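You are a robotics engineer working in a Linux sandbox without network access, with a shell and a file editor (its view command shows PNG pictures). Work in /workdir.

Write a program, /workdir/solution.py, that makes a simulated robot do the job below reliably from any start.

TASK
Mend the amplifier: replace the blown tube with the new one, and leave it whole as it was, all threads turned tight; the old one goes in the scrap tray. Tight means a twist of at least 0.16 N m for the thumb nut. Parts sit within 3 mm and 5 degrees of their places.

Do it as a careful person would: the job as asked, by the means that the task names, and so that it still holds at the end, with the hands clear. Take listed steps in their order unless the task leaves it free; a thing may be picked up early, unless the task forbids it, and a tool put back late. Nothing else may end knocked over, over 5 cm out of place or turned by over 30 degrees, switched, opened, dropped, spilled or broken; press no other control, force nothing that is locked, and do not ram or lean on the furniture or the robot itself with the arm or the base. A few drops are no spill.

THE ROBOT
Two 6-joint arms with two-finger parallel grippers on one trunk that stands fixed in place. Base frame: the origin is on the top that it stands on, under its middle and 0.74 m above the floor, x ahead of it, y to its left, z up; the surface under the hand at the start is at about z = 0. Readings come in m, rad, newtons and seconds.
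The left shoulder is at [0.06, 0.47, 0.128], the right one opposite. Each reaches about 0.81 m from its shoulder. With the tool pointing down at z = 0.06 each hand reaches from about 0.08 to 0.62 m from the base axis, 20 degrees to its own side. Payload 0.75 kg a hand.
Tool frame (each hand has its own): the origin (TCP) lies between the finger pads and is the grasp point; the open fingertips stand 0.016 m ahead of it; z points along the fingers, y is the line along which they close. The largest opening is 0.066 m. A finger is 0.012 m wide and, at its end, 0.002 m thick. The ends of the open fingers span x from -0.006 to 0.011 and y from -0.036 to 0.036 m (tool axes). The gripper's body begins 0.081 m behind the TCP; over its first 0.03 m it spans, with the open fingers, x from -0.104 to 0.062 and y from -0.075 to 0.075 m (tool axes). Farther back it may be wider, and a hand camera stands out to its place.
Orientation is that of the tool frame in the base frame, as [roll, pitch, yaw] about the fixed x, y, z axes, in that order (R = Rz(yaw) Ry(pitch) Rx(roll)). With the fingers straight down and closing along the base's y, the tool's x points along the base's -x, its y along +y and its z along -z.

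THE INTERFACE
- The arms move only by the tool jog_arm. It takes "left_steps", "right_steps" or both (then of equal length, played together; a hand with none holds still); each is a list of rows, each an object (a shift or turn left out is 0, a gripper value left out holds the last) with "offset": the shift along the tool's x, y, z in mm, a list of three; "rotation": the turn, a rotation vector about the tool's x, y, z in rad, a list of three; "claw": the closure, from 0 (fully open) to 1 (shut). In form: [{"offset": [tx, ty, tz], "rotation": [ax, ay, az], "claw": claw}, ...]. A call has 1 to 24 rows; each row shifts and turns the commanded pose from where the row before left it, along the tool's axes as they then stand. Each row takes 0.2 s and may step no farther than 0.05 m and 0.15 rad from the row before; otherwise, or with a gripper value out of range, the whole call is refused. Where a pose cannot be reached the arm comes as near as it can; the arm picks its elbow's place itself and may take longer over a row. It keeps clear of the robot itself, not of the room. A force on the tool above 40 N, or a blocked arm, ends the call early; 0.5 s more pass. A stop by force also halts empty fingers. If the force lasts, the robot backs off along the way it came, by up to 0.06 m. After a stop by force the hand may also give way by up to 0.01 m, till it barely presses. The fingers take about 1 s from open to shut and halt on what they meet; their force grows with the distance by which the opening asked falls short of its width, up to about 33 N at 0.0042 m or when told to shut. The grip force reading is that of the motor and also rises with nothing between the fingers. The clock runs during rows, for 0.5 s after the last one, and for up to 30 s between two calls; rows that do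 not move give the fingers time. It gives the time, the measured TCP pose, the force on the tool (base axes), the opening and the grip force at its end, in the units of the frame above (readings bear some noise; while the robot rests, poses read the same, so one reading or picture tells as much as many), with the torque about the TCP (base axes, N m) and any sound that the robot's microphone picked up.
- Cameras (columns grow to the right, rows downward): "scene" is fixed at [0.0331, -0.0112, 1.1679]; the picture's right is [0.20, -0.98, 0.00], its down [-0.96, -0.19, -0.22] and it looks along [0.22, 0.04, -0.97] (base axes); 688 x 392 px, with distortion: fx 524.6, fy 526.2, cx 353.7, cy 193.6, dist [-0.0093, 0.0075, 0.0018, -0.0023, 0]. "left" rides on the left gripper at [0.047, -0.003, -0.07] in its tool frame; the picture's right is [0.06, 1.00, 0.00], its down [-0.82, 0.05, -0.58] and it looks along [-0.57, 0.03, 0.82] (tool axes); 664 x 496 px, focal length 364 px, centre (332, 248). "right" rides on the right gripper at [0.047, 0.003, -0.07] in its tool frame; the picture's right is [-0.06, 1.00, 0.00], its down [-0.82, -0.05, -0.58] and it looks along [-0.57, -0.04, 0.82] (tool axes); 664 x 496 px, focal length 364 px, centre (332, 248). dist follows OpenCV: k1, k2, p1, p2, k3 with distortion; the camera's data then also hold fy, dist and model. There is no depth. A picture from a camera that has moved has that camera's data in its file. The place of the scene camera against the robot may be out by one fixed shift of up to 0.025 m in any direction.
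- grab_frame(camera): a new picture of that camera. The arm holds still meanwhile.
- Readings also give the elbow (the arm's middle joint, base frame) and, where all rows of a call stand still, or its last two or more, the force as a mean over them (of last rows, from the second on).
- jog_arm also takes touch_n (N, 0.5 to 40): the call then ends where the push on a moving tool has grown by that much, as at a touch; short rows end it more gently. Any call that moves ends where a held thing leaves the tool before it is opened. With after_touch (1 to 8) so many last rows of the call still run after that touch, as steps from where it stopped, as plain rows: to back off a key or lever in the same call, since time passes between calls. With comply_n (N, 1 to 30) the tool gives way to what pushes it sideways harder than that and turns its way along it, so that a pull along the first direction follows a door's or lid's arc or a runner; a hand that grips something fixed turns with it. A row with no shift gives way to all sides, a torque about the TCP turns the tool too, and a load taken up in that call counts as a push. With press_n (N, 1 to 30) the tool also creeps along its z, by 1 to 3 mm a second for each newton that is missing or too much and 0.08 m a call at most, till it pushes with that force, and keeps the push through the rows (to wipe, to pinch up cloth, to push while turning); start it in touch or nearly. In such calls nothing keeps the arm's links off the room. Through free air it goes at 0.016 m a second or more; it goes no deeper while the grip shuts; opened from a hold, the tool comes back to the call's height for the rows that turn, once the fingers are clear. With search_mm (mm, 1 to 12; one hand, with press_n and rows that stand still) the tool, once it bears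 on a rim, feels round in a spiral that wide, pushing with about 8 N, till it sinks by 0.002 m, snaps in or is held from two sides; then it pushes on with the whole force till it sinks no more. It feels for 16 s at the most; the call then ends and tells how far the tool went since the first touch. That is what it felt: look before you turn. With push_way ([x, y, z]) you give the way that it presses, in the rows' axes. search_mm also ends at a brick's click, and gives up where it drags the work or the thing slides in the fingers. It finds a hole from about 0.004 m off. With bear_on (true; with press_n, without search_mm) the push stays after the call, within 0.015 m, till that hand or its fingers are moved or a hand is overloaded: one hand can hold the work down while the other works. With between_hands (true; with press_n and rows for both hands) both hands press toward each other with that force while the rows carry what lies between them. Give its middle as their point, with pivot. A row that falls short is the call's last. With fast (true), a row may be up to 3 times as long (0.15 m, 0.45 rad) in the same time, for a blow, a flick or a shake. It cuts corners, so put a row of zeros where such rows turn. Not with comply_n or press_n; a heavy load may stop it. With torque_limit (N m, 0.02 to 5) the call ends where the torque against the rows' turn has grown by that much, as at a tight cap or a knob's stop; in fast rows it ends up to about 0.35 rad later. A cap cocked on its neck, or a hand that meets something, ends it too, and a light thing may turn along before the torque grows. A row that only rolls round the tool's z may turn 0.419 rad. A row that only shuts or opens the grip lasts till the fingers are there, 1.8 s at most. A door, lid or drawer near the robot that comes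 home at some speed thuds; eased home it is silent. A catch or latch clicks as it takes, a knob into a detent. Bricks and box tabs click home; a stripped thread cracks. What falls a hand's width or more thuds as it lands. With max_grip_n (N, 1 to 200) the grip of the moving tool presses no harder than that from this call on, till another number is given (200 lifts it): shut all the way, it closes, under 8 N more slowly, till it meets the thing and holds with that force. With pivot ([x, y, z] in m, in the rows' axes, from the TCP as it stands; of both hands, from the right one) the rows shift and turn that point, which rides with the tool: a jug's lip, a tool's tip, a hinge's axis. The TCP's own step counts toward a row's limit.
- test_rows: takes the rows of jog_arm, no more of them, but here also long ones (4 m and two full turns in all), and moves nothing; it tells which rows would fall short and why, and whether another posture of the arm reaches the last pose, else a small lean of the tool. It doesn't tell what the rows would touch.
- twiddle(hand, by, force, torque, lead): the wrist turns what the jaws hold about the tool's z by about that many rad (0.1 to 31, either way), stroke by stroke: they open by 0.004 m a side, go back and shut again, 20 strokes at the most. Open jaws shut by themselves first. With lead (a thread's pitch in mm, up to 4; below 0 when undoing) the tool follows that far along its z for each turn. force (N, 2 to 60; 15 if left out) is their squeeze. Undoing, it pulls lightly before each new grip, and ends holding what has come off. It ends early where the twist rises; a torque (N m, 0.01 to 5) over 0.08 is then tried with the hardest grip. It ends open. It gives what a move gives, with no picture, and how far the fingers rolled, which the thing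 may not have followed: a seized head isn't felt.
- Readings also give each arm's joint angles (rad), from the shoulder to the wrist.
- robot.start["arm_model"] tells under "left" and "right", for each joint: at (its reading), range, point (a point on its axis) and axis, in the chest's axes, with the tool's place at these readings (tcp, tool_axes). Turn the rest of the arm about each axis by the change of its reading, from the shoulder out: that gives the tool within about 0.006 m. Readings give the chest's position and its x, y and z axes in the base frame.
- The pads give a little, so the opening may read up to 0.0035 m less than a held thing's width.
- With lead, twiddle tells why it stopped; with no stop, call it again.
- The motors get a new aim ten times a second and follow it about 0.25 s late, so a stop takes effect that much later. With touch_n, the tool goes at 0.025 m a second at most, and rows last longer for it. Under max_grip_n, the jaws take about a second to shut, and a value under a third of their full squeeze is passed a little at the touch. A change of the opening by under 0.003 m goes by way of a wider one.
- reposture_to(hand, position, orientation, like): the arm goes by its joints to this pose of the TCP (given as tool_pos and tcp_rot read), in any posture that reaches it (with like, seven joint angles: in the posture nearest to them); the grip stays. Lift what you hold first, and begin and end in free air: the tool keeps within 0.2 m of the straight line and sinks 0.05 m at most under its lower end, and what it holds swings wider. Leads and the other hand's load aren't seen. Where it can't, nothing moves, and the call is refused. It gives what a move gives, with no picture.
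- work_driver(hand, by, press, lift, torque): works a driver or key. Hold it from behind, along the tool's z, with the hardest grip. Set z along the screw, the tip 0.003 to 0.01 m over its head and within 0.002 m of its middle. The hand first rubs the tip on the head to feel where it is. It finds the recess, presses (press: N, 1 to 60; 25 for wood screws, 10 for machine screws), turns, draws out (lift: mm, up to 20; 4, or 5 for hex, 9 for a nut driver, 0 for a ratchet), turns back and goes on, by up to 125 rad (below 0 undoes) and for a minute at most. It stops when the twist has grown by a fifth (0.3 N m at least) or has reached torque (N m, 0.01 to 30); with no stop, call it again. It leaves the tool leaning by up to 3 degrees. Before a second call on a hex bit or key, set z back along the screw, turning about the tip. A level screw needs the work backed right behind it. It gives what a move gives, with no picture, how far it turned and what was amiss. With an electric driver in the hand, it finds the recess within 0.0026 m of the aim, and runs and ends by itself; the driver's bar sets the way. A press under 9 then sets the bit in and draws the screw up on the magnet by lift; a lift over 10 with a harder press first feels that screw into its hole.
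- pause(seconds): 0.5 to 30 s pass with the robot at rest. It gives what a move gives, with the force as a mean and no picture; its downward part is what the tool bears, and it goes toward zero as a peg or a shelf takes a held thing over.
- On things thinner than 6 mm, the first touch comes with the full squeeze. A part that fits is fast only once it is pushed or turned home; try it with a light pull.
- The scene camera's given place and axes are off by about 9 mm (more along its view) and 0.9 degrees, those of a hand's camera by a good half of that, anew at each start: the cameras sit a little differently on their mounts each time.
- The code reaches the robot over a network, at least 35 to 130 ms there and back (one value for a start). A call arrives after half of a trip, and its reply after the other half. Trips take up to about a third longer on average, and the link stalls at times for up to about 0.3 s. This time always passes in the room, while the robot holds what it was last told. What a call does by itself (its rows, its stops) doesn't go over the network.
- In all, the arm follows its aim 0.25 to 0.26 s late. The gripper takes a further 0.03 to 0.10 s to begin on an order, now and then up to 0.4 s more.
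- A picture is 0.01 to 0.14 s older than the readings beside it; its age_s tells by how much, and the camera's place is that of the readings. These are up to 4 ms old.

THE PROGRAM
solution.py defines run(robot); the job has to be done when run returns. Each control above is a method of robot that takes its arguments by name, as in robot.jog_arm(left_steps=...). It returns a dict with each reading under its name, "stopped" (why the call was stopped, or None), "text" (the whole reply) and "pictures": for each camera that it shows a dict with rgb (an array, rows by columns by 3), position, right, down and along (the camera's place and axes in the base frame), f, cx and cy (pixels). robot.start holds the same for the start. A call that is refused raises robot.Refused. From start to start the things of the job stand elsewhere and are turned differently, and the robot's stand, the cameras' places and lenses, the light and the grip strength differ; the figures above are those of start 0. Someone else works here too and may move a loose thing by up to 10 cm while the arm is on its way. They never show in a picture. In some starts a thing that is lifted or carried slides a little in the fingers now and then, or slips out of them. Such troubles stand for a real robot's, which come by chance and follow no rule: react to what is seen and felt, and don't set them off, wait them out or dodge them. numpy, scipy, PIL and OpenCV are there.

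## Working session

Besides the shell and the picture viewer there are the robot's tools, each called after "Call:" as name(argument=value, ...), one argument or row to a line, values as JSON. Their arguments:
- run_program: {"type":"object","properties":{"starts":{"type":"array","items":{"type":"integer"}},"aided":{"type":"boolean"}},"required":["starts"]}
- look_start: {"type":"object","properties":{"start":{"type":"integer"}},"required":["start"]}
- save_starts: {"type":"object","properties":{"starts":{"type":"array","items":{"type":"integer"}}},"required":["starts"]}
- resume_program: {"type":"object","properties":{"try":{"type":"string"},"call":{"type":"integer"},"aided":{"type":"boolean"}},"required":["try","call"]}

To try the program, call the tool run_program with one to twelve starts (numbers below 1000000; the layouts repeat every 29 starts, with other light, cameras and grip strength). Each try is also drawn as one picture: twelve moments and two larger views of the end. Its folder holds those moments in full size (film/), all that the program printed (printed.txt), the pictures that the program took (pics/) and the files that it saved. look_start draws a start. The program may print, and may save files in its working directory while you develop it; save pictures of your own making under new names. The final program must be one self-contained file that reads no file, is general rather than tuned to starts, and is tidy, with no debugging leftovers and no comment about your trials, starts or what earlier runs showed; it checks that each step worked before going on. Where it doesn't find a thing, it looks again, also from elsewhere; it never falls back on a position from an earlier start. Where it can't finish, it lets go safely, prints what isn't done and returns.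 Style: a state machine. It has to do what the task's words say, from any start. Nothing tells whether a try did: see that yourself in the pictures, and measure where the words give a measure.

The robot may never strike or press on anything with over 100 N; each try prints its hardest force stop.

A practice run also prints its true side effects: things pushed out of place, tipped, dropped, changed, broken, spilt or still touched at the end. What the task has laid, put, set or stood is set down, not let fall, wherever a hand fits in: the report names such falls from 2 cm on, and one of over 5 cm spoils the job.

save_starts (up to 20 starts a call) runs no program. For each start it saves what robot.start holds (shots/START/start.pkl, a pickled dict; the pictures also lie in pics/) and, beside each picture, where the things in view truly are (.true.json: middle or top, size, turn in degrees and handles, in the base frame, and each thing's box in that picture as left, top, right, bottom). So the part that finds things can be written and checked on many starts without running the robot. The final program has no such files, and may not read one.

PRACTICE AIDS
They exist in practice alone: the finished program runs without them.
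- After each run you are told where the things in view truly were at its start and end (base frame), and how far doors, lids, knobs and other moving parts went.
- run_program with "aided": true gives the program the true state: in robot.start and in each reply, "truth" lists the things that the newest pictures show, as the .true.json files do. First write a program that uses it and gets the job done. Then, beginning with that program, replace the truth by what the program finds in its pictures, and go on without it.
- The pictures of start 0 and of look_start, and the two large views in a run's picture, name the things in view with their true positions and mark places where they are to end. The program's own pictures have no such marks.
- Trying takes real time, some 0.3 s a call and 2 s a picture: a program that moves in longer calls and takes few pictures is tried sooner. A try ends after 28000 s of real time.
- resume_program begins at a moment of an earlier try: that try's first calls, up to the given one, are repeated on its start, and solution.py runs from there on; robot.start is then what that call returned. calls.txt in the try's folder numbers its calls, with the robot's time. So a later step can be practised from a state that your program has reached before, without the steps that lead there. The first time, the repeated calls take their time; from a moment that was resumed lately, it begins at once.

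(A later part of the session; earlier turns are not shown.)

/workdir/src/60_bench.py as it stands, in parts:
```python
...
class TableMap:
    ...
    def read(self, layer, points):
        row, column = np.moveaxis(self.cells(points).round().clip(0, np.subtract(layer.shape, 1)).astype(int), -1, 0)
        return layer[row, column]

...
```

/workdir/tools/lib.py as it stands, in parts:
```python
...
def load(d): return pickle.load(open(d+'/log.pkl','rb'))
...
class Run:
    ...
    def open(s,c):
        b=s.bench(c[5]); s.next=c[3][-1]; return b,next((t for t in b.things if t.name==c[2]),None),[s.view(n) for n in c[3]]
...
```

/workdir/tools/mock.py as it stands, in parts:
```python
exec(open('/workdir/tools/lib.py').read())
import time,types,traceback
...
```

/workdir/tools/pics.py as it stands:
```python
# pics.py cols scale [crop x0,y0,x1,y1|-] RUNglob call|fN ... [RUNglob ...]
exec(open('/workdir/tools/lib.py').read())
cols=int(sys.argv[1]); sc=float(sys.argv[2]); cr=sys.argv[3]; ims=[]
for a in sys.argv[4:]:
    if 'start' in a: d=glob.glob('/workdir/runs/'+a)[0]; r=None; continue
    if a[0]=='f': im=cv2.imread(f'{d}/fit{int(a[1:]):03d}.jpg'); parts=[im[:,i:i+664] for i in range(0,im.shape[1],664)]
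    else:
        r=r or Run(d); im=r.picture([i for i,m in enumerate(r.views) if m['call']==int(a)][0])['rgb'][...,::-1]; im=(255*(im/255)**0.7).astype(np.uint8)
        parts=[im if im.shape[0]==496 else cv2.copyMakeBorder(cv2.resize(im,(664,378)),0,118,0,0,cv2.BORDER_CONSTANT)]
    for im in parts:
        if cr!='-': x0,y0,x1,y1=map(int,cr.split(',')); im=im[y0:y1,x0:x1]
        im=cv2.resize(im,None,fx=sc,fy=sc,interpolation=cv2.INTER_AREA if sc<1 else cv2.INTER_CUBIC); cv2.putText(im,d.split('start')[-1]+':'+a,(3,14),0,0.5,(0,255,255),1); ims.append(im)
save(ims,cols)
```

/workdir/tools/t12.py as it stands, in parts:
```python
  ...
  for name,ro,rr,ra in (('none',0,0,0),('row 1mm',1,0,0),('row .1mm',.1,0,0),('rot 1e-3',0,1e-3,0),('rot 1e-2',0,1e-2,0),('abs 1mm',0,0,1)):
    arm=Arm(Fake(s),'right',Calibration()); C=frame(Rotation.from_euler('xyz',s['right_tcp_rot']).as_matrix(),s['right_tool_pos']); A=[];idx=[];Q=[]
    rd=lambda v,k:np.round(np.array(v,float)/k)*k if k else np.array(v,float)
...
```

```bash
cd /workdir && cat src/30_vision.py; cat tools/lib.py; python tools/pics.py 2 1 - 025_start209 1 f7 6 f8 2>&1 | tail -3
```

```text
# ---------------------------------------------------------------- vision

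SHINY = ('glass', 'mirror')


def sample(image, pixels):
    pixels = pixels.astype(np.float32)
    return cv2.remap(image, pixels[..., 0], pixels[..., 1], cv2.INTER_LINEAR, borderMode=cv2.BORDER_REPLICATE)


def paint_hull(mask, pixels, margin):
    hull = cv2.convexHull(pixels.clip(-9000, 9000).round().astype(np.int32))
    cv2.fillConvexPoly(mask, hull, 1)
    cv2.polylines(mask, [hull], True, 1, max(1, 2 * margin))


class View:
    """A picture, its colour classes (0 to 1 a pixel) and its camera."""

    def __init__(self, picture):
        rgb, self.focal = np.ascontiguousarray(picture['rgb']), picture['f']
        self.centre = np.array([picture['cx'], picture['cy']]) - 0.5
        self.size = np.array(rgb.shape[1::-1])
        if 'dist' in picture:
            lens = np.array([[self.focal, 0, self.centre[0]], [0, picture['fy'], self.centre[1]], [0, 0, 1]])
            plain = lens.copy()
            plain[1, 1] = self.focal
            rgb = cv2.undistort(rgb, lens, np.array(picture['dist'], float), None, plain)
        axes = np.c_[picture['right'], picture['down'], picture['along']]
        self.pose = frame(Rotation.from_matrix(axes).as_matrix(), picture['position'])
        self.image = cv2.GaussianBlur(rgb.astype(np.float32), (0, 0), 0.8)
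        self.hidden = np.zeros(rgb.shape[:2], np.uint8)
        self.maps = self.classify()
        self.grain = self.edge_ways()

    def edge_ways(self):
        """For each pixel, the cosine and sine of twice its edge's angle; zeros where there is no edge."""
        shade = np.log(self.image + 12)
        gx, gy = (cv2.Sobel(shade, -1, *order, scale=1 / 8) for order in ((1, 0), (0, 1)))
        strength = (gx * gx + gy * gy).sum(2, keepdims=True) + 0.04 ** 2
        return cv2.GaussianBlur(np.dstack([(gx * gx - gy * gy).sum(2), (2 * gx * gy).sum(2)]) / strength, (0, 0), 1)

    def hues(self):
        r, g, b = np.moveaxis(self.image + 6, 2, 0)
        return np.log(r / g), np.log(g / b), self.image.max(2)

    def balance(self):
        """Even out colour cast and brightness by the green table."""
        warm, gold, value = self.hues()
        table = self.image[(warm < 0) & (gold - warm > 0.3) & (value > 60)]
        if len(table) > 0.01 * value.size:
            self.image *= (TABLE_RGB / np.percentile(table, 70, axis=0)).clip(0.7, 1.4).astype(np.float32)

    def classify(self):
        glare = ramp(self.image[..., 0], 215, 240)
        self.balance()
        warm, gold, value = self.hues()
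        green = ramp(gold - warm, 0.17, 0.33) * ramp(warm, -0.02, -0.1) * ramp(value, 22, 40)
        red = ramp(warm - gold, 0.1, 0.32) * ramp(gold, 0.4, 0.22)
        yellow = ramp(gold, 0.4, 0.7) * ramp(warm, -0.1, 0) * ramp(warm, 0.65, 0.5)
        grey = np.clip(1 - green - red - yellow, 0, 1)
        return dict(green=green, red=red, yellow=yellow, black=ramp(value, 70, 45),
                    dark=grey * ramp(value, 125, 95), light=grey * ramp(value, 95, 125), grey=grey,
                    brass=np.maximum(ramp(gold, 0.4, 0.7) * ramp(warm, -0.15, -0.05), glare),
                    crimson=ramp(warm - 1.5 * gold, 0.3, 0.6),
                    mirror=0.3 * grey, glass=0.4 * ramp(abs(warm) + abs(gold), 0.6, 0.2),
                    white=grey * ramp(value, 110, 140) * ramp(warm + gold, 0.35, 0.25))

    def pixels(self, points):
        """Pixels of points that are given in the camera's frame."""
        return points[..., :2] / np.maximum(points[..., 2:], 1e-3) * self.focal + self.centre

    def project(self, points):
        return self.pixels(apply(inv(self.pose), points))

    def shows(self, pixels, margin=4):
        inside = ((pixels > margin) & (pixels < self.size - 1 - margin)).all(-1)
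        column, row = np.moveaxis(np.clip(pixels, 0, self.size - 1).astype(int), -1, 0)
        return inside & (self.hidden[row, column] < 0.5)

    def share(self, points):
        return self.shows(self.project(points)).mean()

    def on_plane(self, pixel, height):
        ray = self.pose[:3, :3] @ np.r_[(pixel - self.centre) / self.focal, 1]
        return self.pose[:3, 3] + ray * (height - self.pose[2, 3]) / min(ray[2], -1e-3)

    def cover(self, solids, margin):
        """The part of the picture that these solids cover."""
        mask, back = np.zeros_like(self.hidden), inv(self.pose)
        for solid in solids:
            seen = apply(back, solid.points)
            if seen[:, 2].min() > 0:
                paint_hull(mask, self.pixels(seen), margin)
        return mask

    def outline(self, camera, solids, others=(), keep=None):
        """Visible outline points, normals and colours; camera is the pose in the solids' frame."""
        eye = camera[:3, 3]
        gaps = [np.clip(0.25 * s.size / norm(s.middle - eye), 2 / self.focal, 6 / self.focal) for s in solids]
        parts = [(*s.outline(eye, gaps[k]), k) for k, s in enumerate(solids) if s.colour]
        points, normals = (np.vstack([part[i] for part in parts]) for i in (0, 1))
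        owner = np.concatenate([np.full(len(part[0]), part[2]) for part in parts])
        colours = np.array([s.colour or '' for s in solids])[owner]
        seen = apply(inv(camera), points)
        good = (seen[:, 2] > 0.01) & self.shows(self.pixels(seen))
        if keep:
            good &= keep(points)
        aside = normals * seen[:, 2:] * 3 / self.focal
        near, rays = eye + (points - eye) * 0.985, unit(points - eye)
        for k, solid in enumerate([*solids, *others]):
            way = solid.middle - eye
            i = np.flatnonzero(good & (owner != k) & (way @ way - (rays @ way) ** 2 < (solid.size + 0.008) ** 2))
            if len(i):
                alike = (colours[i] == solid.colour) | (solid.colour is None)
                good[i] = ~(solid.blocks(eye, near[i] - aside[i]) | solid.blocks(eye, near[i] + aside[i])
                            | alike & solid.blocks(eye, points[i] + aside[i], 9))
        return points[good], normals[good], colours[good]

    def merits(self, solids, pose, shifts, others=()):
        """How well the colours end at the solids' outline for each shift, summed; and its length."""
        camera = inv(pose) @ self.pose
        points, normals, colours = self.outline(camera, solids, placed(others, inv(pose)))
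        if not len(points):
            return np.zeros(len(shifts)), 0
        moved = self.project(apply(pose, points)[:, None] + shifts)
        return self.drops(moved, unit((normals @ camera[:3, :3])[:, :2]), colours, 2.5).sum(0), len(points)

    def drops(self, pixels, ways, colours, band):
        """By how much each row's colour falls off across its pixels."""
        inner, outer = (self.classes_at(pixels + ways[:, None] * side, colours) for side in (-band, band))
        return inner - outer + self.glints(pixels, ways, colours)

    def glints(self, pixels, ways, colours):
        """Glass has no colour of its own: for its rows, any edge that runs the right way counts."""
        found, glass = np.zeros(pixels.shape[:2], np.float32), np.isin(colours, SHINY)
        if glass.any():
            x, y = ways[glass].T
            found[glass] = 0.7 * (sample(self.grain, pixels[glass]) * np.c_[x * x - y * y, 2 * x * y][:, None]).sum(2)
        return found

    def classes_at(self, pixels, colours):
        """Each row of pixels looked up in the map of that row's colour."""
        found = np.zeros(pixels.shape[:2], np.float32)
        for colour in set(colours):
            found[colours == colour] = sample(self.maps[colour], pixels[colours == colour])
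        return found

    def find_edges(self, pixels, ways, colours, reach):
        """How far along ways each colour ends, in pixels, and whether it does so within reach."""
        across = ways[:, None, ::-1] * [1, -1]

        def shades_along(line):
            return sum(sample(self.image, line + across * a) for a in (-1.5, 0, 1.5)) / 3

        def fall(values, half):
            kernel = np.r_[np.ones(half), 0, -np.ones(half)].astype(np.float32) / half
            return cv2.filter2D(values, -1, kernel[None])[:, 4:-4]

        steps = np.arange(-reach - 4, reach + 5.0)
        line, steps = pixels[:, None] + ways[:, None] * steps[:, None], steps[4:-4]
        sharpness = norm(fall(np.log(shades_along(line) + 12), 2), axis=2)
        drop = fall(self.classes_at(line, colours), 4) + 0.8 * sharpness / (sharpness + 0.25)
        drop += self.glints(line[:, 4:-4], ways, colours) - 0.2 * np.isin(colours, SHINY)[:, None]
        best = (drop - 0.25 * abs(steps) / reach).argmax(1)
        offset = steps[best]
        for _ in range(2):
            shades = shades_along(pixels[:, None] + ways[:, None] * (offset[:, None] + np.arange(-3, 3.1, 0.5))[..., None])
            outer = shades[:, -2:].mean(1, keepdims=True)
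            change = shades[:, :2].mean(1, keepdims=True) - outer
            contrast = (change ** 2).sum(2) + 1e-6
            offset = offset + 6.5 * ((((shades - outer) * change).sum(2) / contrast).clip(0, 1).mean(1) - 0.5)
        plain = contrast[:, 0] > np.clip(0.25 * shades.mean((1, 2)), 5, 10) ** 2
        return offset, plain & (drop[np.arange(len(best)), best] > 0.5)


class Fit:
    """Fits unknowns x (prior: zero mean, covariance cov) so that outlines meet the pictures' edges.

    camera(view, x) is the camera's pose in the frame of the solids.  The results are x, cov,
    count (outline points that lie on an edge) and score (their share).
    """

    def __init__(self, views, solids, camera, cov, others=(), keep=None, tries=3):
        self.views, self.solids, self.camera, self.others, self.keep = views, solids, camera, others, keep
        values, vectors = np.linalg.eigh(cov)
        self.root = vectors * np.sqrt(values.clip(0))
        results = [self.refine(start) for start in self.starts(tries)]
        self.score, self.count, white, information = max(results, key=lambda r: r[0] - 0.002 * r[2] @ r[2])
        self.x, self.cov = self.root @ white, self.root @ inv(information) @ self.root.T

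    def linearise(self, view, white):
        """Outline pixels, their normals and colours, and how they move with the whitened unknowns."""
        x = self.root @ white
        camera = self.camera(view, x)
        back = inv(camera)
        moves = np.array([back @ self.camera(view, x + 1e-5 * e) for e in np.eye(len(x))])
        moves = np.c_[moves[:, 2, 1], moves[:, 0, 2], moves[:, 1, 0], moves[:, :3, 3]].T / 1e-5 @ self.root
        points, normals, colours = view.outline(camera, self.solids, self.others, self.keep)
        seen = apply(back, points)
        flow = -np.cross(moves[:3].T, seen[:, None]) - moves[3:].T
        depth = seen[:, None, 2:]
        flow = (flow[..., :2] - flow[..., 2:] * seen[:, None, :2] / depth) * view.focal / depth
        return view.pixels(seen), unit((normals @ camera[:3, :3])[:, :2]), colours, flow

    def starts(self, tries):
        """The most promising of many draws from the prior."""
        draws = np.random.default_rng(0).normal(0, 1.2, (2500, self.root.shape[1]))
        draws[0] = 0
        merit, widest = -0.002 * (draws ** 2).sum(1) * 6 / draws.shape[1], 0.0
        for view in self.views:
            pixels, ways, colours, flow = self.linearise(view, draws[0])
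            if len(pixels):
                spread = math.sqrt((flow ** 2).sum((1, 2)).mean() / 2)
                widest = max(widest, spread)
                moved = pixels[:, None] + np.einsum('kn,pnc->pkc', draws, flow, optimize=True)
                for band in (2, np.clip(spread / 3, 3, 9)):
                    merit += view.drops(moved, ways, colours, band).mean(0) / len(self.views)
        return draws[:1] if widest < 2 else draws[np.argsort(-merit)[:tries]]

    def refine(self, white):
        for reach in (10, 7, 4, 3, 3):
            offsets, slopes, total = [np.zeros(0)], [np.zeros((0, len(white)))], 0
            for view in self.views:
                pixels, ways, colours, flow = self.linearise(view, white)
                total += len(pixels)
                if len(pixels):
                    offset, found = view.find_edges(pixels, ways, colours, reach)
                    offsets.append(offset[found])
                    slopes.append((flow * ways[:, None]).sum(2)[found])
            misses, slopes = np.concatenate(offsets), np.vstack(slopes)
            scale = max(1.0, reach / 2.5)
            for _ in range(4):
                weight = 0.5 / (1 + (misses / scale) ** 2) ** 2 / scale ** 2
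                information = slopes.T @ (slopes * weight[:, None]) + np.eye(len(white))
                change = np.linalg.solve(information, slopes.T @ (weight * misses) - white)
                white, misses = white + change, misses - slopes @ change
        count = int((abs(misses) < 1.5).sum())
        return count / max(total, 10), count, white, information


def fit_thing(views, solids, guess, turns, shifts, others=(), axes=None, tries=3):
    """Fit a pose.  turns (degrees) and shifts (mm) are the guess's spreads, upright or in these axes.

    The last view's camera is taken as it is; the others may be a little off.
    """
    axes = frame(None, guess[:3, 3]) if axes is None else axes
    rest = inv(axes) @ guess
    spread = np.r_[np.multiply(turns, DEG), np.multiply(shifts, MM), np.full(3 * len(views) - 3, 1.2 * MM)]

    def camera(view, x):
        slips = np.r_[x[6:], 0, 0, 0].reshape(-1, 3)
        return inv(axes @ step_pose(x[:6]) @ rest) @ shifted(view.pose, slips[views.index(view)])

    fit = Fit(views, solids, camera, np.diag(spread ** 2), placed(others, inv(guess)), tries=tries)
    fit.pose = axes @ step_pose(fit.x[:6]) @ rest
    fit.merit = merits(views, solids, fit.pose, np.zeros((1, 3)), others)[0]
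    return fit


def merits(views, solids, pose, shifts, others=()):
    sums, lengths = zip(*(view.merits(solids, pose, shifts, others) for view in views))
    return sum(sums) / (sum(lengths) + 8)


def blobs(mask, least):
    """(area, middle) of the mask's patches, the largest first."""
    _, _, stats, middles = cv2.connectedComponentsWithStats(mask.astype(np.uint8))
    order = np.argsort(-stats[1:, 4]) + 1
    return [(stats[k, 4], middles[k]) for k in order if stats[k, 4] >= least]


def table_grid(xs, ys, pitch, height=0.0):
    x, y = np.meshgrid(np.arange(*xs, pitch), np.arange(*ys, pitch), indexing='ij')
    return np.stack([x, y, np.full_like(x, height)], -1)


def find_amplifier(view, solids):
    """The fit of the amplifier in one picture, or None."""
    spots = table_grid((0, 0.65), (-0.6, 0.6), 0.008, DECK).reshape(-1, 3)
    spots = spots[view.shows(view.project(spots))]
    if len(spots) < 10:
        return None
    spread = 0.06 * view.focal / np.median(norm(spots - view.pose[:3, 3], axis=1))
    redness = sample(cv2.GaussianBlur(view.maps['crimson'], (0, 0), spread), view.project(spots)[None])[0]
    spots = spots[np.argsort(-redness)[:1500]]
    guesses = []
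    for yaw in circle(48):
        pose = flat_pose(*(spots[0] - 0.04 * level(yaw))[:2], yaw)
        merit = merits([view], solids, pose, spots - spots[0])
        guesses.append((merit.max(), shifted(pose, spots[merit.argmax()] - spots[0])))
    guesses.sort(key=lambda guess: -guess[0])
    fits = [fit_thing([view], solids, pose, (0.5, 0.5, 4), (8, 8, 3), tries=1) for _, pose in guesses[:5]]
    return max((fit for fit in fits if fit.score > 0.35 and fit.count > 22), key=lambda fit: fit.count, default=None)


import glob,pickle,sys
exec(''.join(open(f).read() for f in sorted(glob.glob('/workdir/src/*.py'))))
np.set_printoptions(precision=1,suppress=True,linewidth=200)
class Fake:
    def __init__(s,start): s.start=start
def load(d): return pickle.load(open(d+'/log.pkl','rb'))
import os,json
import io,zlib
GRID=TableMap().grid
_P={}
def PTS(n,t):
    if n not in _P: _P[n]=filling(t.solids)
    return _P[n]
class Run:
    def __init__(s,g):
        s.d=glob.glob(f'/workdir/runs/{g}')[0] if '/' not in g else g; s.log=load(s.d); s.__dict__.update(pickle.load(open(s.d+'/dev.pkl','rb'))); s.name=s.d.split('/')[-1]
    def bench(s,blob):
        u=pickle.Unpickler(io.BytesIO(zlib.decompress(blob))); u.persistent_load=lambda n:s if n=='robot' else globals().get(n.replace('OLD_','').replace('NEW_','')); o=u.load()
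        b=o[3].bench if isinstance(o,tuple) else o
        for a in b.arms: a.foot=FOOT.moved(frame(None,a.shoulder*[1,1,0]))
        for t in b.things: t.points=PTS(t.name,t)
        return o
    def picture(s,no):
        m=s.views[no]; p=dict(s.log[m['log']][2]['pictures'][m['side']]); p['rgb']=cv2.imdecode(p['rgb'],1); return p
    def view(s,no):
        m=s.views[no]; v=View(s.picture(no)); v.pose,v.exact,v.no=m['pose'],m['exact'],no; v.hidden=np.frombuffer(zlib.decompress(m['hid']),np.uint8).reshape(v.hidden.shape).copy(); return v
    def grab_frame(s,camera): return dict(pictures={camera:s.picture(s.next)})
    def case(s,call,kinds=('locate','gauge'),k=0):
        c=[c for c in s.cases if c[0]==call and c[1] in kinds][k]; return s.open(c)
    def open(s,c):
        b=s.bench(c[5]); s.next=c[3][-1]; return b,next((t for t in b.things if t.name==c[2]),None),[s.view(n) for n in c[3]]
    def truth(s,no,b,th):
        """(centre in amp frame, entry)"""
        amp=None
        for n,kw,o in s.log[:s.views[no]['log']+1]:
            t=o.get('truth') or []; t=t['things'] if isinstance(t,dict) else t
            for x in t:
                if x['name']=='tube amplifier': amp=np.r_[np.subtract(x['centre'][:2],(.034,0)),0]
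        n={'cage':'tube cage'}.get(th.name,th.name.replace('left ','').replace('right ',''))
        m=[(x['centre']-amp,x) for x in t if x['name']==n and amp is not None]
        return min(m,key=lambda e:norm(e[0]-apply(inv(b.amplifier),th.centre)) if th.local is not None else 0) if m else (None,None)
def overlay(v,solids,pose,others=(),im=None):
    if im is None: im=np.ascontiguousarray((255*(v.image[...,::-1].clip(0,255)/255)**0.7).astype(np.uint8))
    camera=inv(pose)@v.pose; P,N,C=v.outline(camera,solids,placed(others,inv(pose)))
    if len(P):
        px=v.pixels(apply(inv(camera),P)); off,ok=v.find_edges(px,unit((N@camera[:3,:3])[:,:2]),C,3)
        for u,g in zip(px,ok&(abs(off)<1.5)): cv2.circle(im,tuple(np.round(u).astype(int)),1,(255,255,0) if g else (255,0,255),-1)
    return cv2.copyMakeBorder(im,0,496-im.shape[0],0,0,cv2.BORDER_CONSTANT)[:,:664]
def save(ims,cols,sc=1,name='a'):
    ims=[cv2.resize(i,None,fx=sc,fy=sc,interpolation=cv2.INTER_AREA if sc<1 else cv2.INTER_CUBIC) for i in ims]
    while len(ims)%cols: ims.append(ims[0]*0)
    cv2.imwrite(f'/workdir/view/{name}.png',np.vstack([np.hstack(ims[i:i+cols]) for i in range(0,len(ims),cols)]))
def crop(v,c,M,mid,r,n=300):
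    u=v.pixels(apply(inv(c),mid)); k=n/2/(r*v.focal/norm(apply(inv(c),mid)))
    im=cv2.warpAffine((255*(v.image[...,::-1].clip(0,255)/255)**0.7).astype(np.uint8),np.array([[k,0,n/2-u[0]*k],[0,k,n/2-u[1]*k]]),(n,n),flags=cv2.INTER_CUBIC)
    P,N,C=v.outline(c,M)
    if len(P):
        px=v.pixels(apply(inv(c),P)); off,ok=v.find_edges(px,unit((N@c[:3,:3])[:,:2]),C,3)
        for q,g in zip(px,ok&(abs(off)<1.5)): cv2.circle(im,tuple(np.round((q-u)*k+n/2).astype(int)),1,(255,255,0) if g else (255,0,255),-1)
    return im

def ps(T): l,h=split(T,-UP); return '%s t%.0f h%.0f'%((T[:3,3]/MM).round().astype(int).tolist(),norm(l)/DEG,h/DEG)
def why(arm,pose,without=None,width=None,load=None,B=None):
    b=B or job.bench; S=b.solids(without); f,body=hand_points(round((width or arm.width)/MM)); o=[]
    for n,P in (('fing',apply(pose,f)),('body',apply(pose,body)),('load',apply(pose@load.local,load.points) if load else None),('fore',np.linspace(*arm.links(arm.inverse(pose))[1:],6))):
        if P is not None:
            d,k=min((x.distance(P).min(),k) for k,x in enumerate(S)); o.append('%s z%.0f leaf%.0f %.0f@%s'%(n,P[:,2].min()/MM,np.maximum(b.table.read(b.table.leaflet_room(),P),P[:,2]-.27).min()/MM,d/MM,(S[k].middle/MM).round()))
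    print(ps(pose),'q',np.round(arm.inverse(pose),2).tolist(),*o,sep=' | ')

def tmap(b):
    t=b.table; m=np.zeros((*t.bare.shape,3),np.uint8); m[t.ever_bare]=(0,70,0); m[t.bare]=(0,170,0); m[t.leaflet_room()<1e-4]=(255,255,255); m[t.cover(b.solids())]+=np.uint8((0,0,150))
    return m[::-1,::-1]
```

View /workdir/view/a.png

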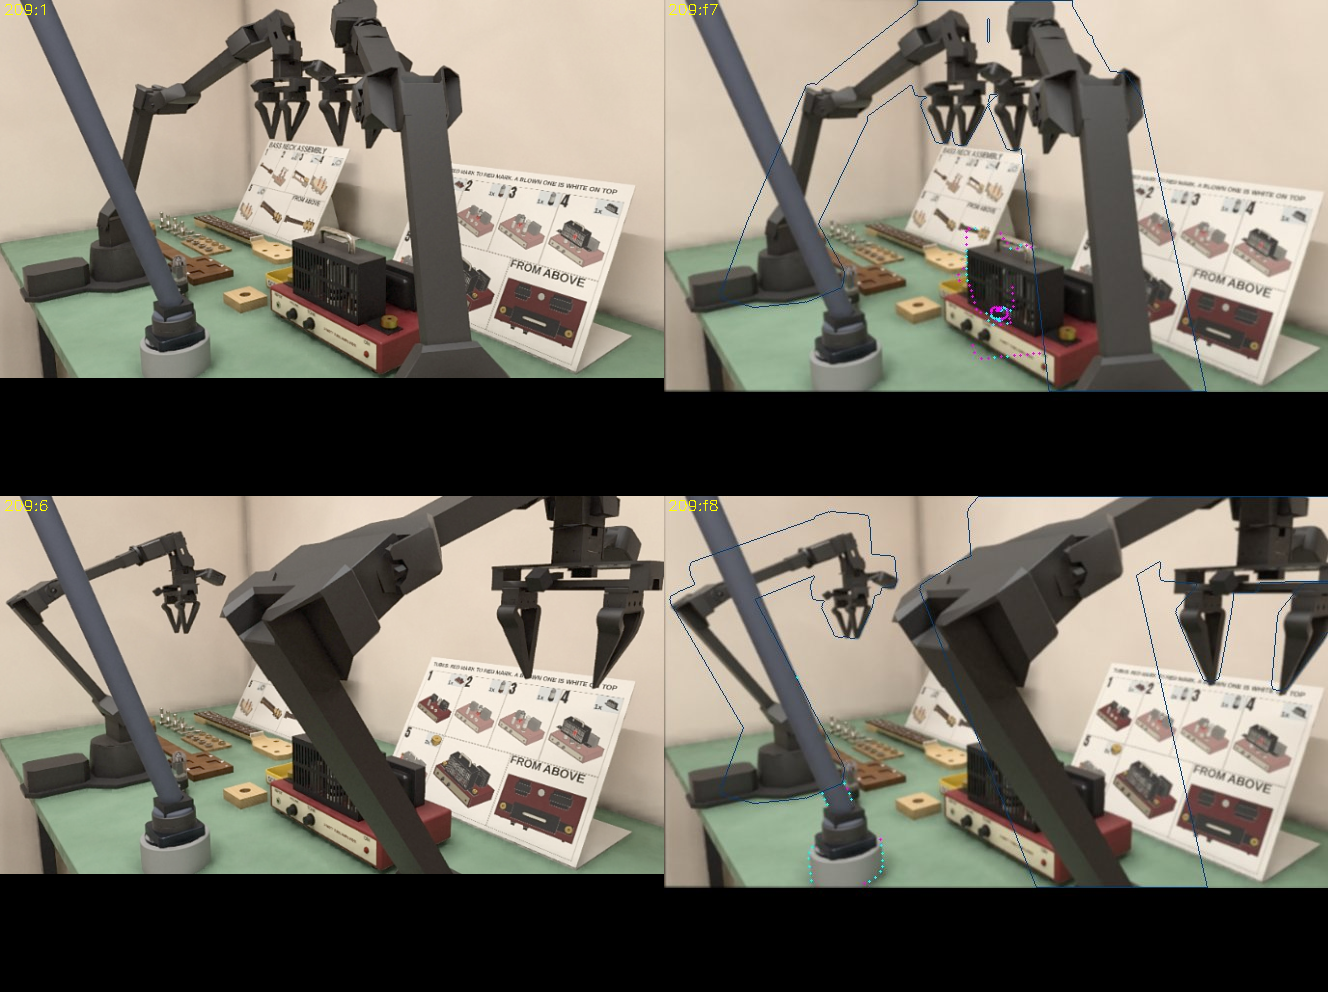

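Call:
save_starts(
  starts=[300,301,302,303,304,305,306,307,308,309,310,311,312,313,314,315,316,317,318,319],
)

```text
shots/300: start.pkl, pics/000_scene.true.json, pics/000_right.true.json, pics/000_left.true.json
shots/301: start.pkl, pics/000_scene.true.json, pics/000_right.true.json, pics/000_left.true.json
shots/302: start.pkl, pics/000_scene.true.json, pics/000_right.true.json, pics/000_left.true.json
shots/303: start.pkl, pics/000_scene.true.json, pics/000_right.true.json, pics/000_left.true.json
shots/304: start.pkl, pics/000_scene.true.json, pics/000_right.true.json, pics/000_left.true.json
shots/305: start.pkl, pics/000_scene.true.json, pics/000_right.true.json, pics/000_left.true.json
shots/306: start.pkl, pics/000_scene.true.json, pics/000_right.true.json, pics/000_left.true.json
shots/307: start.pkl, pics/000_scene.true.json, pics/000_right.true.json, pics/000_left.true.json
shots/308: start.pkl, pics/000_scene.true.json, pics/000_right.true.json, pics/000_left.true.json
shots/309: start.pkl, pics/000_scene.true.json, pics/000_right.true.json, pics/000_left.true.json
shots/310: start.pkl, pics/000_scene.true.json, pics/000_right.true.json, pics/000_left.true.json
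shots/311: start.pkl, pics/000_scene.true.json, pics/000_right.true.json, pics/000_left.true.json
shots/312: start.pkl, pics/000_scene.true.json, pics/000_right.true.json, pics/000_left.true.json
shots/313: start.pkl, pics/000_scene.true.json, pics/000_right.true.json, pics/000_left.true.json
shots/314: start.pkl, pics/000_scene.true.json, pics/000_right.true.json, pics/000_left.true.json
shots/315: start.pkl, pics/000_scene.true.json, pics/000_right.true.json, pics/000_left.true.json
shots/316: start.pkl, pics/000_scene.true.json, pics/000_right.true.json, pics/000_left.true.json
shots/317: start.pkl, pics/000_scene.true.json, pics/000_right.true.json, pics/000_left.true.json
shots/318: start.pkl, pics/000_scene.true.json, pics/000_right.true.json, pics/000_left.true.json
shots/319: start.pkl, pics/000_scene.true.json, pics/000_right.true.json, pics/000_left.true.json
```

Call:
save_starts(
  starts=[320,321,322,323,324,325,326,327,328,329,330,331,332,333,334,335,336,337,338,339],
)

```text
shots/320: start.pkl, pics/000_scene.true.json, pics/000_right.true.json, pics/000_left.true.json
shots/321: start.pkl, pics/000_scene.true.json, pics/000_right.true.json, pics/000_left.true.json
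shots/322: start.pkl, pics/000_scene.true.json, pics/000_right.true.json, pics/000_left.true.json
shots/323: start.pkl, pics/000_scene.true.json, pics/000_right.true.json, pics/000_left.true.json
shots/324: start.pkl, pics/000_scene.true.json, pics/000_right.true.json, pics/000_left.true.json
shots/325: start.pkl, pics/000_scene.true.json, pics/000_right.true.json, pics/000_left.true.json
shots/326: start.pkl, pics/000_scene.true.json, pics/000_right.true.json, pics/000_left.true.json
shots/327: start.pkl, pics/000_scene.true.json, pics/000_right.true.json, pics/000_left.true.json
shots/328: start.pkl, pics/000_scene.true.json, pics/000_right.true.json, pics/000_left.true.json
shots/329: start.pkl, pics/000_scene.true.json, pics/000_right.true.json, pics/000_left.true.json
shots/330: start.pkl, pics/000_scene.true.json, pics/000_right.true.json, pics/000_left.true.json
shots/331: start.pkl, pics/000_scene.true.json, pics/000_right.true.json, pics/000_left.true.json
shots/332: start.pkl, pics/000_scene.true.json, pics/000_right.true.json, pics/000_left.true.json
shots/333: start.pkl, pics/000_scene.true.json, pics/000_right.true.json, pics/000_left.true.json
shots/334: start.pkl, pics/000_scene.true.json, pics/000_right.true.json, pics/000_left.true.json
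shots/335: start.pkl, pics/000_scene.true.json, pics/000_right.true.json, pics/000_left.true.json
shots/336: start.pkl, pics/000_scene.true.json, pics/000_right.true.json, pics/000_left.true.json
shots/337: start.pkl, pics/000_scene.true.json, pics/000_right.true.json, pics/000_left.true.json
shots/338: start.pkl, pics/000_scene.true.json, pics/000_right.true.json, pics/000_left.true.json
shots/339: start.pkl, pics/000_scene.true.json, pics/000_right.true.json, pics/000_left.true.json
```

Call:
save_starts(
  starts=[340,341,342,343,344,345,346,347,348,349,350,351,352,353,354,355,356,357,358,359],
)

```text
shots/340: start.pkl, pics/000_scene.true.json, pics/000_right.true.json, pics/000_left.true.json
shots/341: start.pkl, pics/000_scene.true.json, pics/000_right.true.json, pics/000_left.true.json
shots/342: start.pkl, pics/000_scene.true.json, pics/000_right.true.json, pics/000_left.true.json
shots/343: start.pkl, pics/000_scene.true.json, pics/000_right.true.json, pics/000_left.true.json
shots/344: start.pkl, pics/000_scene.true.json, pics/000_right.true.json, pics/000_left.true.json
shots/345: start.pkl, pics/000_scene.true.json, pics/000_right.true.json, pics/000_left.true.json
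shots/346: start.pkl, pics/000_scene.true.json, pics/000_right.true.json, pics/000_left.true.json
shots/347: start.pkl, pics/000_scene.true.json, pics/000_right.true.json, pics/000_left.true.json
shots/348: start.pkl, pics/000_scene.true.json, pics/000_right.true.json, pics/000_left.true.json
shots/349: start.pkl, pics/000_scene.true.json, pics/000_right.true.json, pics/000_left.true.json
shots/350: start.pkl, pics/000_scene.true.json, pics/000_right.true.json, pics/000_left.true.json
shots/351: start.pkl, pics/000_scene.true.json, pics/000_right.true.json, pics/000_left.true.json
shots/352: start.pkl, pics/000_scene.true.json, pics/000_right.true.json, pics/000_left.true.json
shots/353: start.pkl, pics/000_scene.true.json, pics/000_right.true.json, pics/000_left.true.json
shots/354: start.pkl, pics/000_scene.true.json, pics/000_right.true.json, pics/000_left.true.json
shots/355: start.pkl, pics/000_scene.true.json, pics/000_right.true.json, pics/000_left.true.json
shots/356: start.pkl, pics/000_scene.true.json, pics/000_right.true.json, pics/000_left.true.json
shots/357: start.pkl, pics/000_scene.true.json, pics/000_right.true.json, pics/000_left.true.json
shots/358: start.pkl, pics/000_scene.true.json, pics/000_right.true.json, pics/000_left.true.json
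shots/359: start.pkl, pics/000_scene.true.json, pics/000_right.true.json, pics/000_left.true.json
```

```bash
cd /workdir && cat > tools/t40.py <<'E'
exec(open('/workdir/tools/lib.py').read())
import collections
D=collections.defaultdict(list)
for n in list(range(29))+list(range(300,360)):
    s=pickle.load(open(f'/workdir/shots/{n}/start.pkl','rb')); p=s['pictures']['scene']
    D[n%29].append('%s f%d %dx%d R%s'%((np.array(p['position'])*100).round().astype(int).tolist(),p['f'],*p['rgb'].shape[1::-1],(np.array(s['right_tool_pos'])*100).round().astype(int).tolist()))
for k in range(29): print(k,' | '.join(x.replace(', ',',') for x in D[k][:3]))
E
python tools/t40.py 2>&1 | tail -30
```

```text
0 [3,-1,117] f524 688x392 R[31,-29,34] | [-22,-58,129] f524 688x392 R[30,-29,34] | [1,11,116] f524 688x392 R[28,-22,34]
1 [-20,-19,94] f524 688x392 R[29,-20,34] | [-31,-40,71] f524 688x392 R[29,-20,34] | [-12,-30,93] f524 688x392 R[30,-18,34]
2 [-30,-39,70] f524 688x392 R[27,-11,34] | [-4,16,107] f524 688x392 R[25,-14,34] | [2,-11,99] f524 688x392 R[25,-14,34]
3 [-9,-41,89] f434 688x392 R[29,-30,34] | [-16,-32,92] f447 688x392 R[24,-34,37] | [-5,-41,93] f427 688x392 R[32,-36,34]
4 [-30,75,88] f524 688x392 R[30,-19,34] | [-22,-48,66] f504 688x392 R[31,-17,34] | [-31,72,90] f524 688x392 R[30,-19,34]
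5 [-21,-46,94] f496 688x392 R[27,-32,34] | [2,1,117] f524 688x392 R[33,-44,34] | [-10,45,103] f524 688x392 R[27,-38,34]
6 [-27,48,72] f437 688x392 R[26,-13,34] | [-29,61,77] f511 688x392 R[25,-14,34] | [-21,-35,94] f524 688x392 R[30,-18,34]
7 [-6,11,106] f524 688x392 R[28,-21,34] | [-8,14,105] f524 688x392 R[27,-23,34] | [-12,-30,92] f447 688x392 R[28,-22,34]
8 [-21,-16,139] f524 688x392 R[25,-14,34] | [17,-74,59] f481 688x392 R[28,-22,34] | [-27,59,80] f524 688x392 R[28,-22,34]
9 [-65,-50,101] f524 688x392 R[31,-18,34] | [-39,-50,69] f524 688x392 R[26,-13,34] | [-64,-46,106] f524 688x392 R[26,-12,34]
10 [-36,59,82] f524 688x392 R[30,-18,34] | [-30,57,88] f524 688x392 R[28,-21,34] | [-33,-53,126] f524 688x392 R[29,-21,34]
11 [-42,60,58] f524 688x392 R[29,-30,34] | [-34,57,74] f524 688x392 R[29,-30,34] | [-28,65,72] f524 688x392 R[28,-40,39]
12 [-32,44,95] f524 688x392 R[30,-29,34] | [-6,-46,102] f524 688x392 R[29,-30,36] | [-14,-50,96] f511 688x392 R[29,-30,34]
13 [-30,-52,76] f493 688x392 R[25,-39,34] | [-20,-44,98] f450 688x392 R[35,-45,34] | [-27,-56,79] f487 688x392 R[32,-41,34]
14 [-14,44,101] f524 688x392 R[29,-20,34] | [-59,-73,88] f524 688x392 R[28,-21,34] | [-16,-6,147] f524 688x392 R[30,-18,34]
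15 [-8,-1,62] f289 688x392 R[26,-12,34] | [-35,55,77] f524 688x392 R[26,-12,34] | [-25,-69,116] f524 688x392 R[26,-13,34]
16 [-27,47,97] f524 688x392 R[28,-31,34] | [-34,68,71] f524 688x392 R[30,-39,34] | [-19,-49,99] f498 688x392 R[29,-31,34]
17 [-39,59,40] f481 688x392 R[30,-19,34] | [-11,-34,91] f418 688x392 R[26,-12,34] | [-25,-15,134] f524 688x392 R[26,-11,34]
18 [-36,-65,114] f524 688x392 R[29,-20,34] | [-35,58,84] f524 688x392 R[29,-20,34] | [-43,64,70] f524 688x392 R[26,-13,34]
19 [0,8,110] f524 688x392 R[29,-30,34] | [-9,1,107] f524 688x392 R[27,-23,34] | [0,18,109] f524 688x392 R[29,-30,34]
20 [-11,4,115] f524 688x392 R[29,-30,34] | [-11,-7,115] f524 688x392 R[26,-33,38] | [-13,-43,103] f513 688x392 R[28,-31,34]
21 [-8,16,106] f524 688x392 R[26,-13,34] | [-31,-57,37] f524 688x392 R[26,-13,34] | [-30,-55,48] f524 688x392 R[26,-13,34]
22 [-38,56,83] f524 688x392 R[30,-18,34] | [-36,46,90] f524 688x392 R[29,-20,34] | [-44,-91,74] f524 688x392 R[26,-13,34]
23 [-36,74,43] f524 688x392 R[28,-36,34] | [-15,-53,87] f512 688x392 R[27,-32,34] | [-5,12,113] f524 688x392 R[29,-30,34]
24 [-29,53,63] f431 688x392 R[25,-14,34] | [-44,81,78] f524 688x392 R[26,-12,34] | [-38,57,72] f524 688x392 R[26,-13,34]
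25 [-8,-38,94] f524 688x392 R[29,-20,34] | [-23,10,140] f524 688x392 R[25,-14,34] | [-17,34,140] f524 688x392 R[25,-14,34]
26 [-9,-51,94] f524 688x392 R[26,-33,34] | [-29,-48,84] f524 688x392 R[32,-40,34] | [-41,-72,108] f524 688x392 R[30,-34,34]
27 [-18,-36,87] f524 688x392 R[30,-19,34] | [-1,-2,108] f522 688x392 R[26,-13,34] | [-27,-60,112] f524 688x392 R[29,-20,34]
28 [-35,-67,109] f524 688x392 R[26,-14,34] | [-25,37,75] f439 688x392 R[26,-13,34] | [-44,67,44] f524 688x392 R[29,-20,34]
```

```bash
cd /workdir && tools/seg 025_start214 45 90 2>&1 | cut -c1-210; echo; tools/seg 025_start214 426 440 2>&1 | cut -c1-260
```

```text
#45 t150 l 5 | [298.1 -98.3 83.0][-14.4 0.3] hd -89.8 F[3 -4 1] Tz-0.01 w33.9
=== #45 lift_nut left nut
#46   f33 look/align 0.74 n87 chi2.5
#46   locate left nut: ok f34 0.90/0.69 n64 of1 [-0.5 125.4 64.6][-0.2 0.1] yaw -90.3 d1.8mm 0.2deg TRUE-est[1.5 0.5 0.9] yaw 244 tilt 0
#47 t152 l 3 | [296.6 -99.8 86.9][-14.5 0.2] hd -90.4 F[-2 6 -2] Tz0.03 w33.9
#48 t153 l 3 | [297.7 -102.0 89.6][-15.2 -0.1] hd -90.0 F[-3 8 -1] Tz0.02 w33.9
#49 t154 l 3 | [298.2 -102.0 84.8][-15.2 -0.2] hd -89.9 F[2 -6 2] Tz-0.01 w33.9
#50 t159 l 11 g=20 | [296.2 -101.7 86.7][-15.1 -0.1] hd -90.6 F[2 -2 6] Tz-0.03 w22.4
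#51 t160 l 2 g=200 | [296.1 -101.5 85.7][-14.9 0.0] hd -90.6 F[-4 7 1] Tz0.03 w22.1
#52 t161 l 3 | [296.6 -101.6 86.3][-14.7 0.0] hd -90.7 F[1 -3 -0] Tz0.02 w22.1
#53 t163 l 5 | [296.3 -102.0 86.7][-14.7 0.2] hd -90.7 F[-1 2 -8] Tz0.02 w22.1
#54   f35 look/align 0.68 n69 chi1.4
#54   gauge left nut: ok f36 0.96/0.57 n46 of1 [-0.4 125.5 64.9][-0.4 -0.0] yaw -90.2 d0.8mm 0.7deg TRUE-est[1.4 0.5 0.6] yaw -24 tilt 0
#55 t165 l 4 | [296.8 -100.7 85.1][-14.7 0.1] hd -90.6 F[1 -2 -0] Tz0.00 w22.1
#56 t166 l 1 | [297.2 -102.0 85.5][-15.1 -0.1] hd -90.6 F[3 -6 1] Tz-0.01 w34.1
=== #56 lift_nut left nut
#57   f37 look/align 0.68 n76 chi0.4
#57   locate left nut: ok f38 0.89/0.65 n65 of1 [-0.4 125.6 65.0][-0.2 -0.1] yaw -90.7 d0.6mm 0.7deg TRUE-est[1.4 0.4 0.5] yaw -24 tilt 0
#58 t167 l 3 | [296.7 -102.6 91.5][-15.2 0.0] hd -90.3 F[-4 7 -0] Tz-0.06 w34.1
#59 t169 l 3 | [297.2 -102.1 88.1][-15.1 -0.1] hd -90.1 F[3 -6 1] Tz-0.01 w34.1
#60 t173 l 11 g=20 | [297.0 -102.0 81.9][-15.0 -0.2] hd -90.3 F[4 -9 0] Tz-0.03 w22.4
#61 t174 l 2 g=200 | [296.8 -101.2 81.8][-14.8 0.0] hd -90.3 F[0 0 0] Tz0.00 w22.1
#62 t175 l 3 | [297.1 -101.7 81.6][-15.0 -0.1] hd -90.2 F[5 -8 3] Tz-0.01 w22.1
#63 t176 l 3 | [297.6 -101.1 84.8][-14.9 -0.3] hd -90.2 F[1 -1 -5] Tz0.01 w22.2
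#64 t178 l 3 | [297.1 -101.3 99.1][-15.0 -0.1] hd -90.4 F[-4 8 -2] Tz0.00 w22.2
#65   f39 look/align 0.59 n66 chi0.3
#65   gauge left nut: ok f40 0.98/0.61 n50 of1 [-0.3 126.4 82.9][-2.2 1.7] yaw -90.5 d1.0mm 2.6deg TRUE-est[1.1 0.3 0.6] yaw 67 tilt 6
#66 t180 l 4 | [296.8 -102.5 109.1][-15.5 -0.1] hd -90.5 F[3 -8 0] Tz-0.02 w22.2
=== #66 set_aside left nut
#67   f41 overview/align 0.94 n32 chi0.2
#68 t182 l 7 | [222.3 -72.6 105.2][-10.1 -7.8] hd -60.4 F[2 -8 -1] Tz0.01 w22.2
#69 t184 l 5 | [224.5 -72.7 49.1][-11.0 -8.3] hd -59.6 F[-0 1 0] Tz0.02 w22.2
#70 t185 l 5 | [222.9 -74.7 30.6][-10.6 -8.2] hd -58.9 F[-3 7 8] Tz0.17 w22.2
#71 t186 l 3 | [222.9 -76.7 30.2][-11.2 -8.3] hd -58.4 F[-5 12 10] Tz0.18 w22.2
#72 t188 l 3 | [221.9 -75.7 30.2][-10.8 -8.3] hd -58.6 F[-6 15 12] Tz0.37 w22.2
#73 t189 l 3 | [222.0 -76.3 30.1][-11.0 -8.3] hd -58.6 F[-5 12 14] Tz0.41 w22.2
#74   f42 look/align 0.00 n0 chi0.0
#74   gauge left nut: ok f43 1.00/0.85 n44 of1 [-73.2 151.7 13.8][-2.0 -0.0] yaw -58.5 d0.7mm 0.9deg TRUE-est[1.2 -1.0 1.7] yaw 99 tilt 4
#75 t190 l 3 | [222.7 -72.9 31.5][-9.7 -8.3] hd -58.9 F[-10 27 16] Tz0.44 w22.2
#76 t191 l 3 | [222.2 -73.2 31.6][-9.7 -8.3] hd -58.5 F[-0 -1 1] Tz0.07 w22.2 stopped in row 3 (left hand): the force on the tool passed its limit at 40 N (the readings are from after the stop)
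!!! TROUBLE the left hand was stopped: stopped in row 3 (left hand): the force on the tool passed its limit at 40 N (the readings are from after the stop)
=== #76 recover left nut
#77 t194 l 8 | [222.1 -71.7 64.8][-9.2 -8.1] hd -58.9 F[1 -4 -2] Tz0.01 w22.2
#78 t194 r 1 | [213.9 -471.1 278.8][0.5 -0.4] hd -0.4 F[0 0 0] Tz-0.01 w66.0
#79   f44 overview/align 0.98 n44 chi0.2
=== #79 set_aside left nut
#80   f45 overview/align 0.98 n44 chi0.1
#81 t196 l 4 | [193.6 -73.8 65.3][-9.2 -8.5] hd -60.2 F[1 -5 -1] Tz-0.02 w22.2
#82 t198 l 4 | [194.5 -74.5 47.5][-9.7 -8.2] hd -59.8 F[1 -3 -0] Tz0.00 w22.2
#83 t200 l 5 | [194.5 -74.0 26.0][-9.4 -8.2] hd -59.8 F[-0 1 0] Tz-0.03 w22.2
#84   f46 look/align 0.00 n0 chi0.0
#84   gauge left nut: ok f47 1.00/0.86 n50 of1 [-101.3 154.4 9.0][-0.5 1.2] yaw -59.7 d0.3mm 1.2deg TRUE-est[0.1 -1.5 1.5] yaw 98 tilt 3
#85 t201 l 5 | [193.9 -73.1 22.9][-9.0 -9.4] hd -60.1 F[0 2 -1] Tz0.00 w22.2
#86 t203 l 4 | [192.2 -71.5 18.6][-8.6 -9.3] hd -60.0 F[-1 2 0] Tz0.00 w22.1
#87 t204 l 4 | [192.5 -72.5 17.1][-8.8 -9.3] hd -60.4 F[-0 5 -1] Tz-0.06 w22.1
#88 t206 l 4 | [192.8 -74.6 17.5][-9.4 -9.4] hd -60.5 F[-1 4 2] Tz-0.01 w22.1
#89 t207 l 4 | [193.2 -75.0 17.1][-9.4 -9.6] hd -60.3 F[0 0 1] Tz0.00 w22.1
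#90 t208 l 4 | [193.0 -76.0 17.2][-9.7 -9.4] hd -60.4 F[-1 4 8] Tz-0.09 w22.1

#426 t787 l 19 g=10 | [296.4 -99.1 86.8][-14.7 0.4] hd 179.7 F[-1 1 5] Tz0.04 w24.1
#427 t796 l 19 g=10 | [302.6 -99.7 93.2][-15.7 -0.3] hd 179.9 F[0 -0 6] Tz-0.05 w0.0
#428 t803 l 19 g=10 | [296.9 -99.3 86.2][-14.8 0.3] hd 179.9 F[-0 -0 4] Tz0.03 w23.9
#429 t805 l 5 | [300.7 -100.1 88.9][-15.4 -0.1] hd -90.8 F[0 -2 -0] Tz0.01 w33.8
=== #429 wind_nut left nut
#430   f185 look/align 0.63 n74 chi1.0
#430   locate left nut: ok f186 0.93/0.69 n69 of1 [-0.0 126.0 62.6][0.1 0.1] yaw -149.4 d2.6mm 0.8deg TRUE-est[1.0 0.0 0.9] yaw 23 tilt 0
#431 t807 l 4 | [299.0 -99.9 82.0][-15.0 0.1] hd -90.5 F[2 -4 1] Tz-0.03 w33.8
#432 t808 l 3 | [299.1 -98.3 79.5][-14.6 0.0] hd -90.2 F[3 -6 1] Tz-0.01 w33.8
#433 t810 l 3 | [298.1 -98.4 79.5][-14.6 0.4] hd -90.8 F[-0 1 -0] Tz0.00 w33.8
#434 t814 l 15 g=10 | [296.9 -98.9 87.5][-14.8 0.7] hd 179.8 F[-4 9 0] Tz0.01 w23.7
#435 t820 l 19 g=10 | [297.7 -98.7 86.3][-14.9 0.4] hd 179.6 F[-4 9 0] Tz0.06 w23.8
#436 t826 l 19 g=10 | [297.9 -99.1 88.2][-15.1 0.3] hd 179.6 F[0 0 8] Tz-0.02 w23.4
#437 t836 l 19 g=10 | [300.8 -100.3 93.0][-15.8 -0.0] hd 179.9 F[1 -1 1] Tz-0.01 w0.0
#438 t846 l 19 g=10 | [299.7 -102.8 93.8][-16.4 -0.3] hd -98.6 F[2 -5 1] Tz0.01 w0.0 stopped in row 18 (left hand): the held thing left the tool
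!!! TROUBLE the left hand was stopped: stopped in row 18 (left hand): the held thing left the tool
=== #438 recover left nut
#439 t846 l 1 | [301.1 -102.0 94.6][-16.3 -0.4] hd -98.5 F[-2 4 -1] Tz-0.01 w12.0
#440 t849 l 9 | [302.0 -101.7 130.6][-17.8 -1.1] hd -98.5 F[3 -6 1] Tz-0.01 w12.0
```

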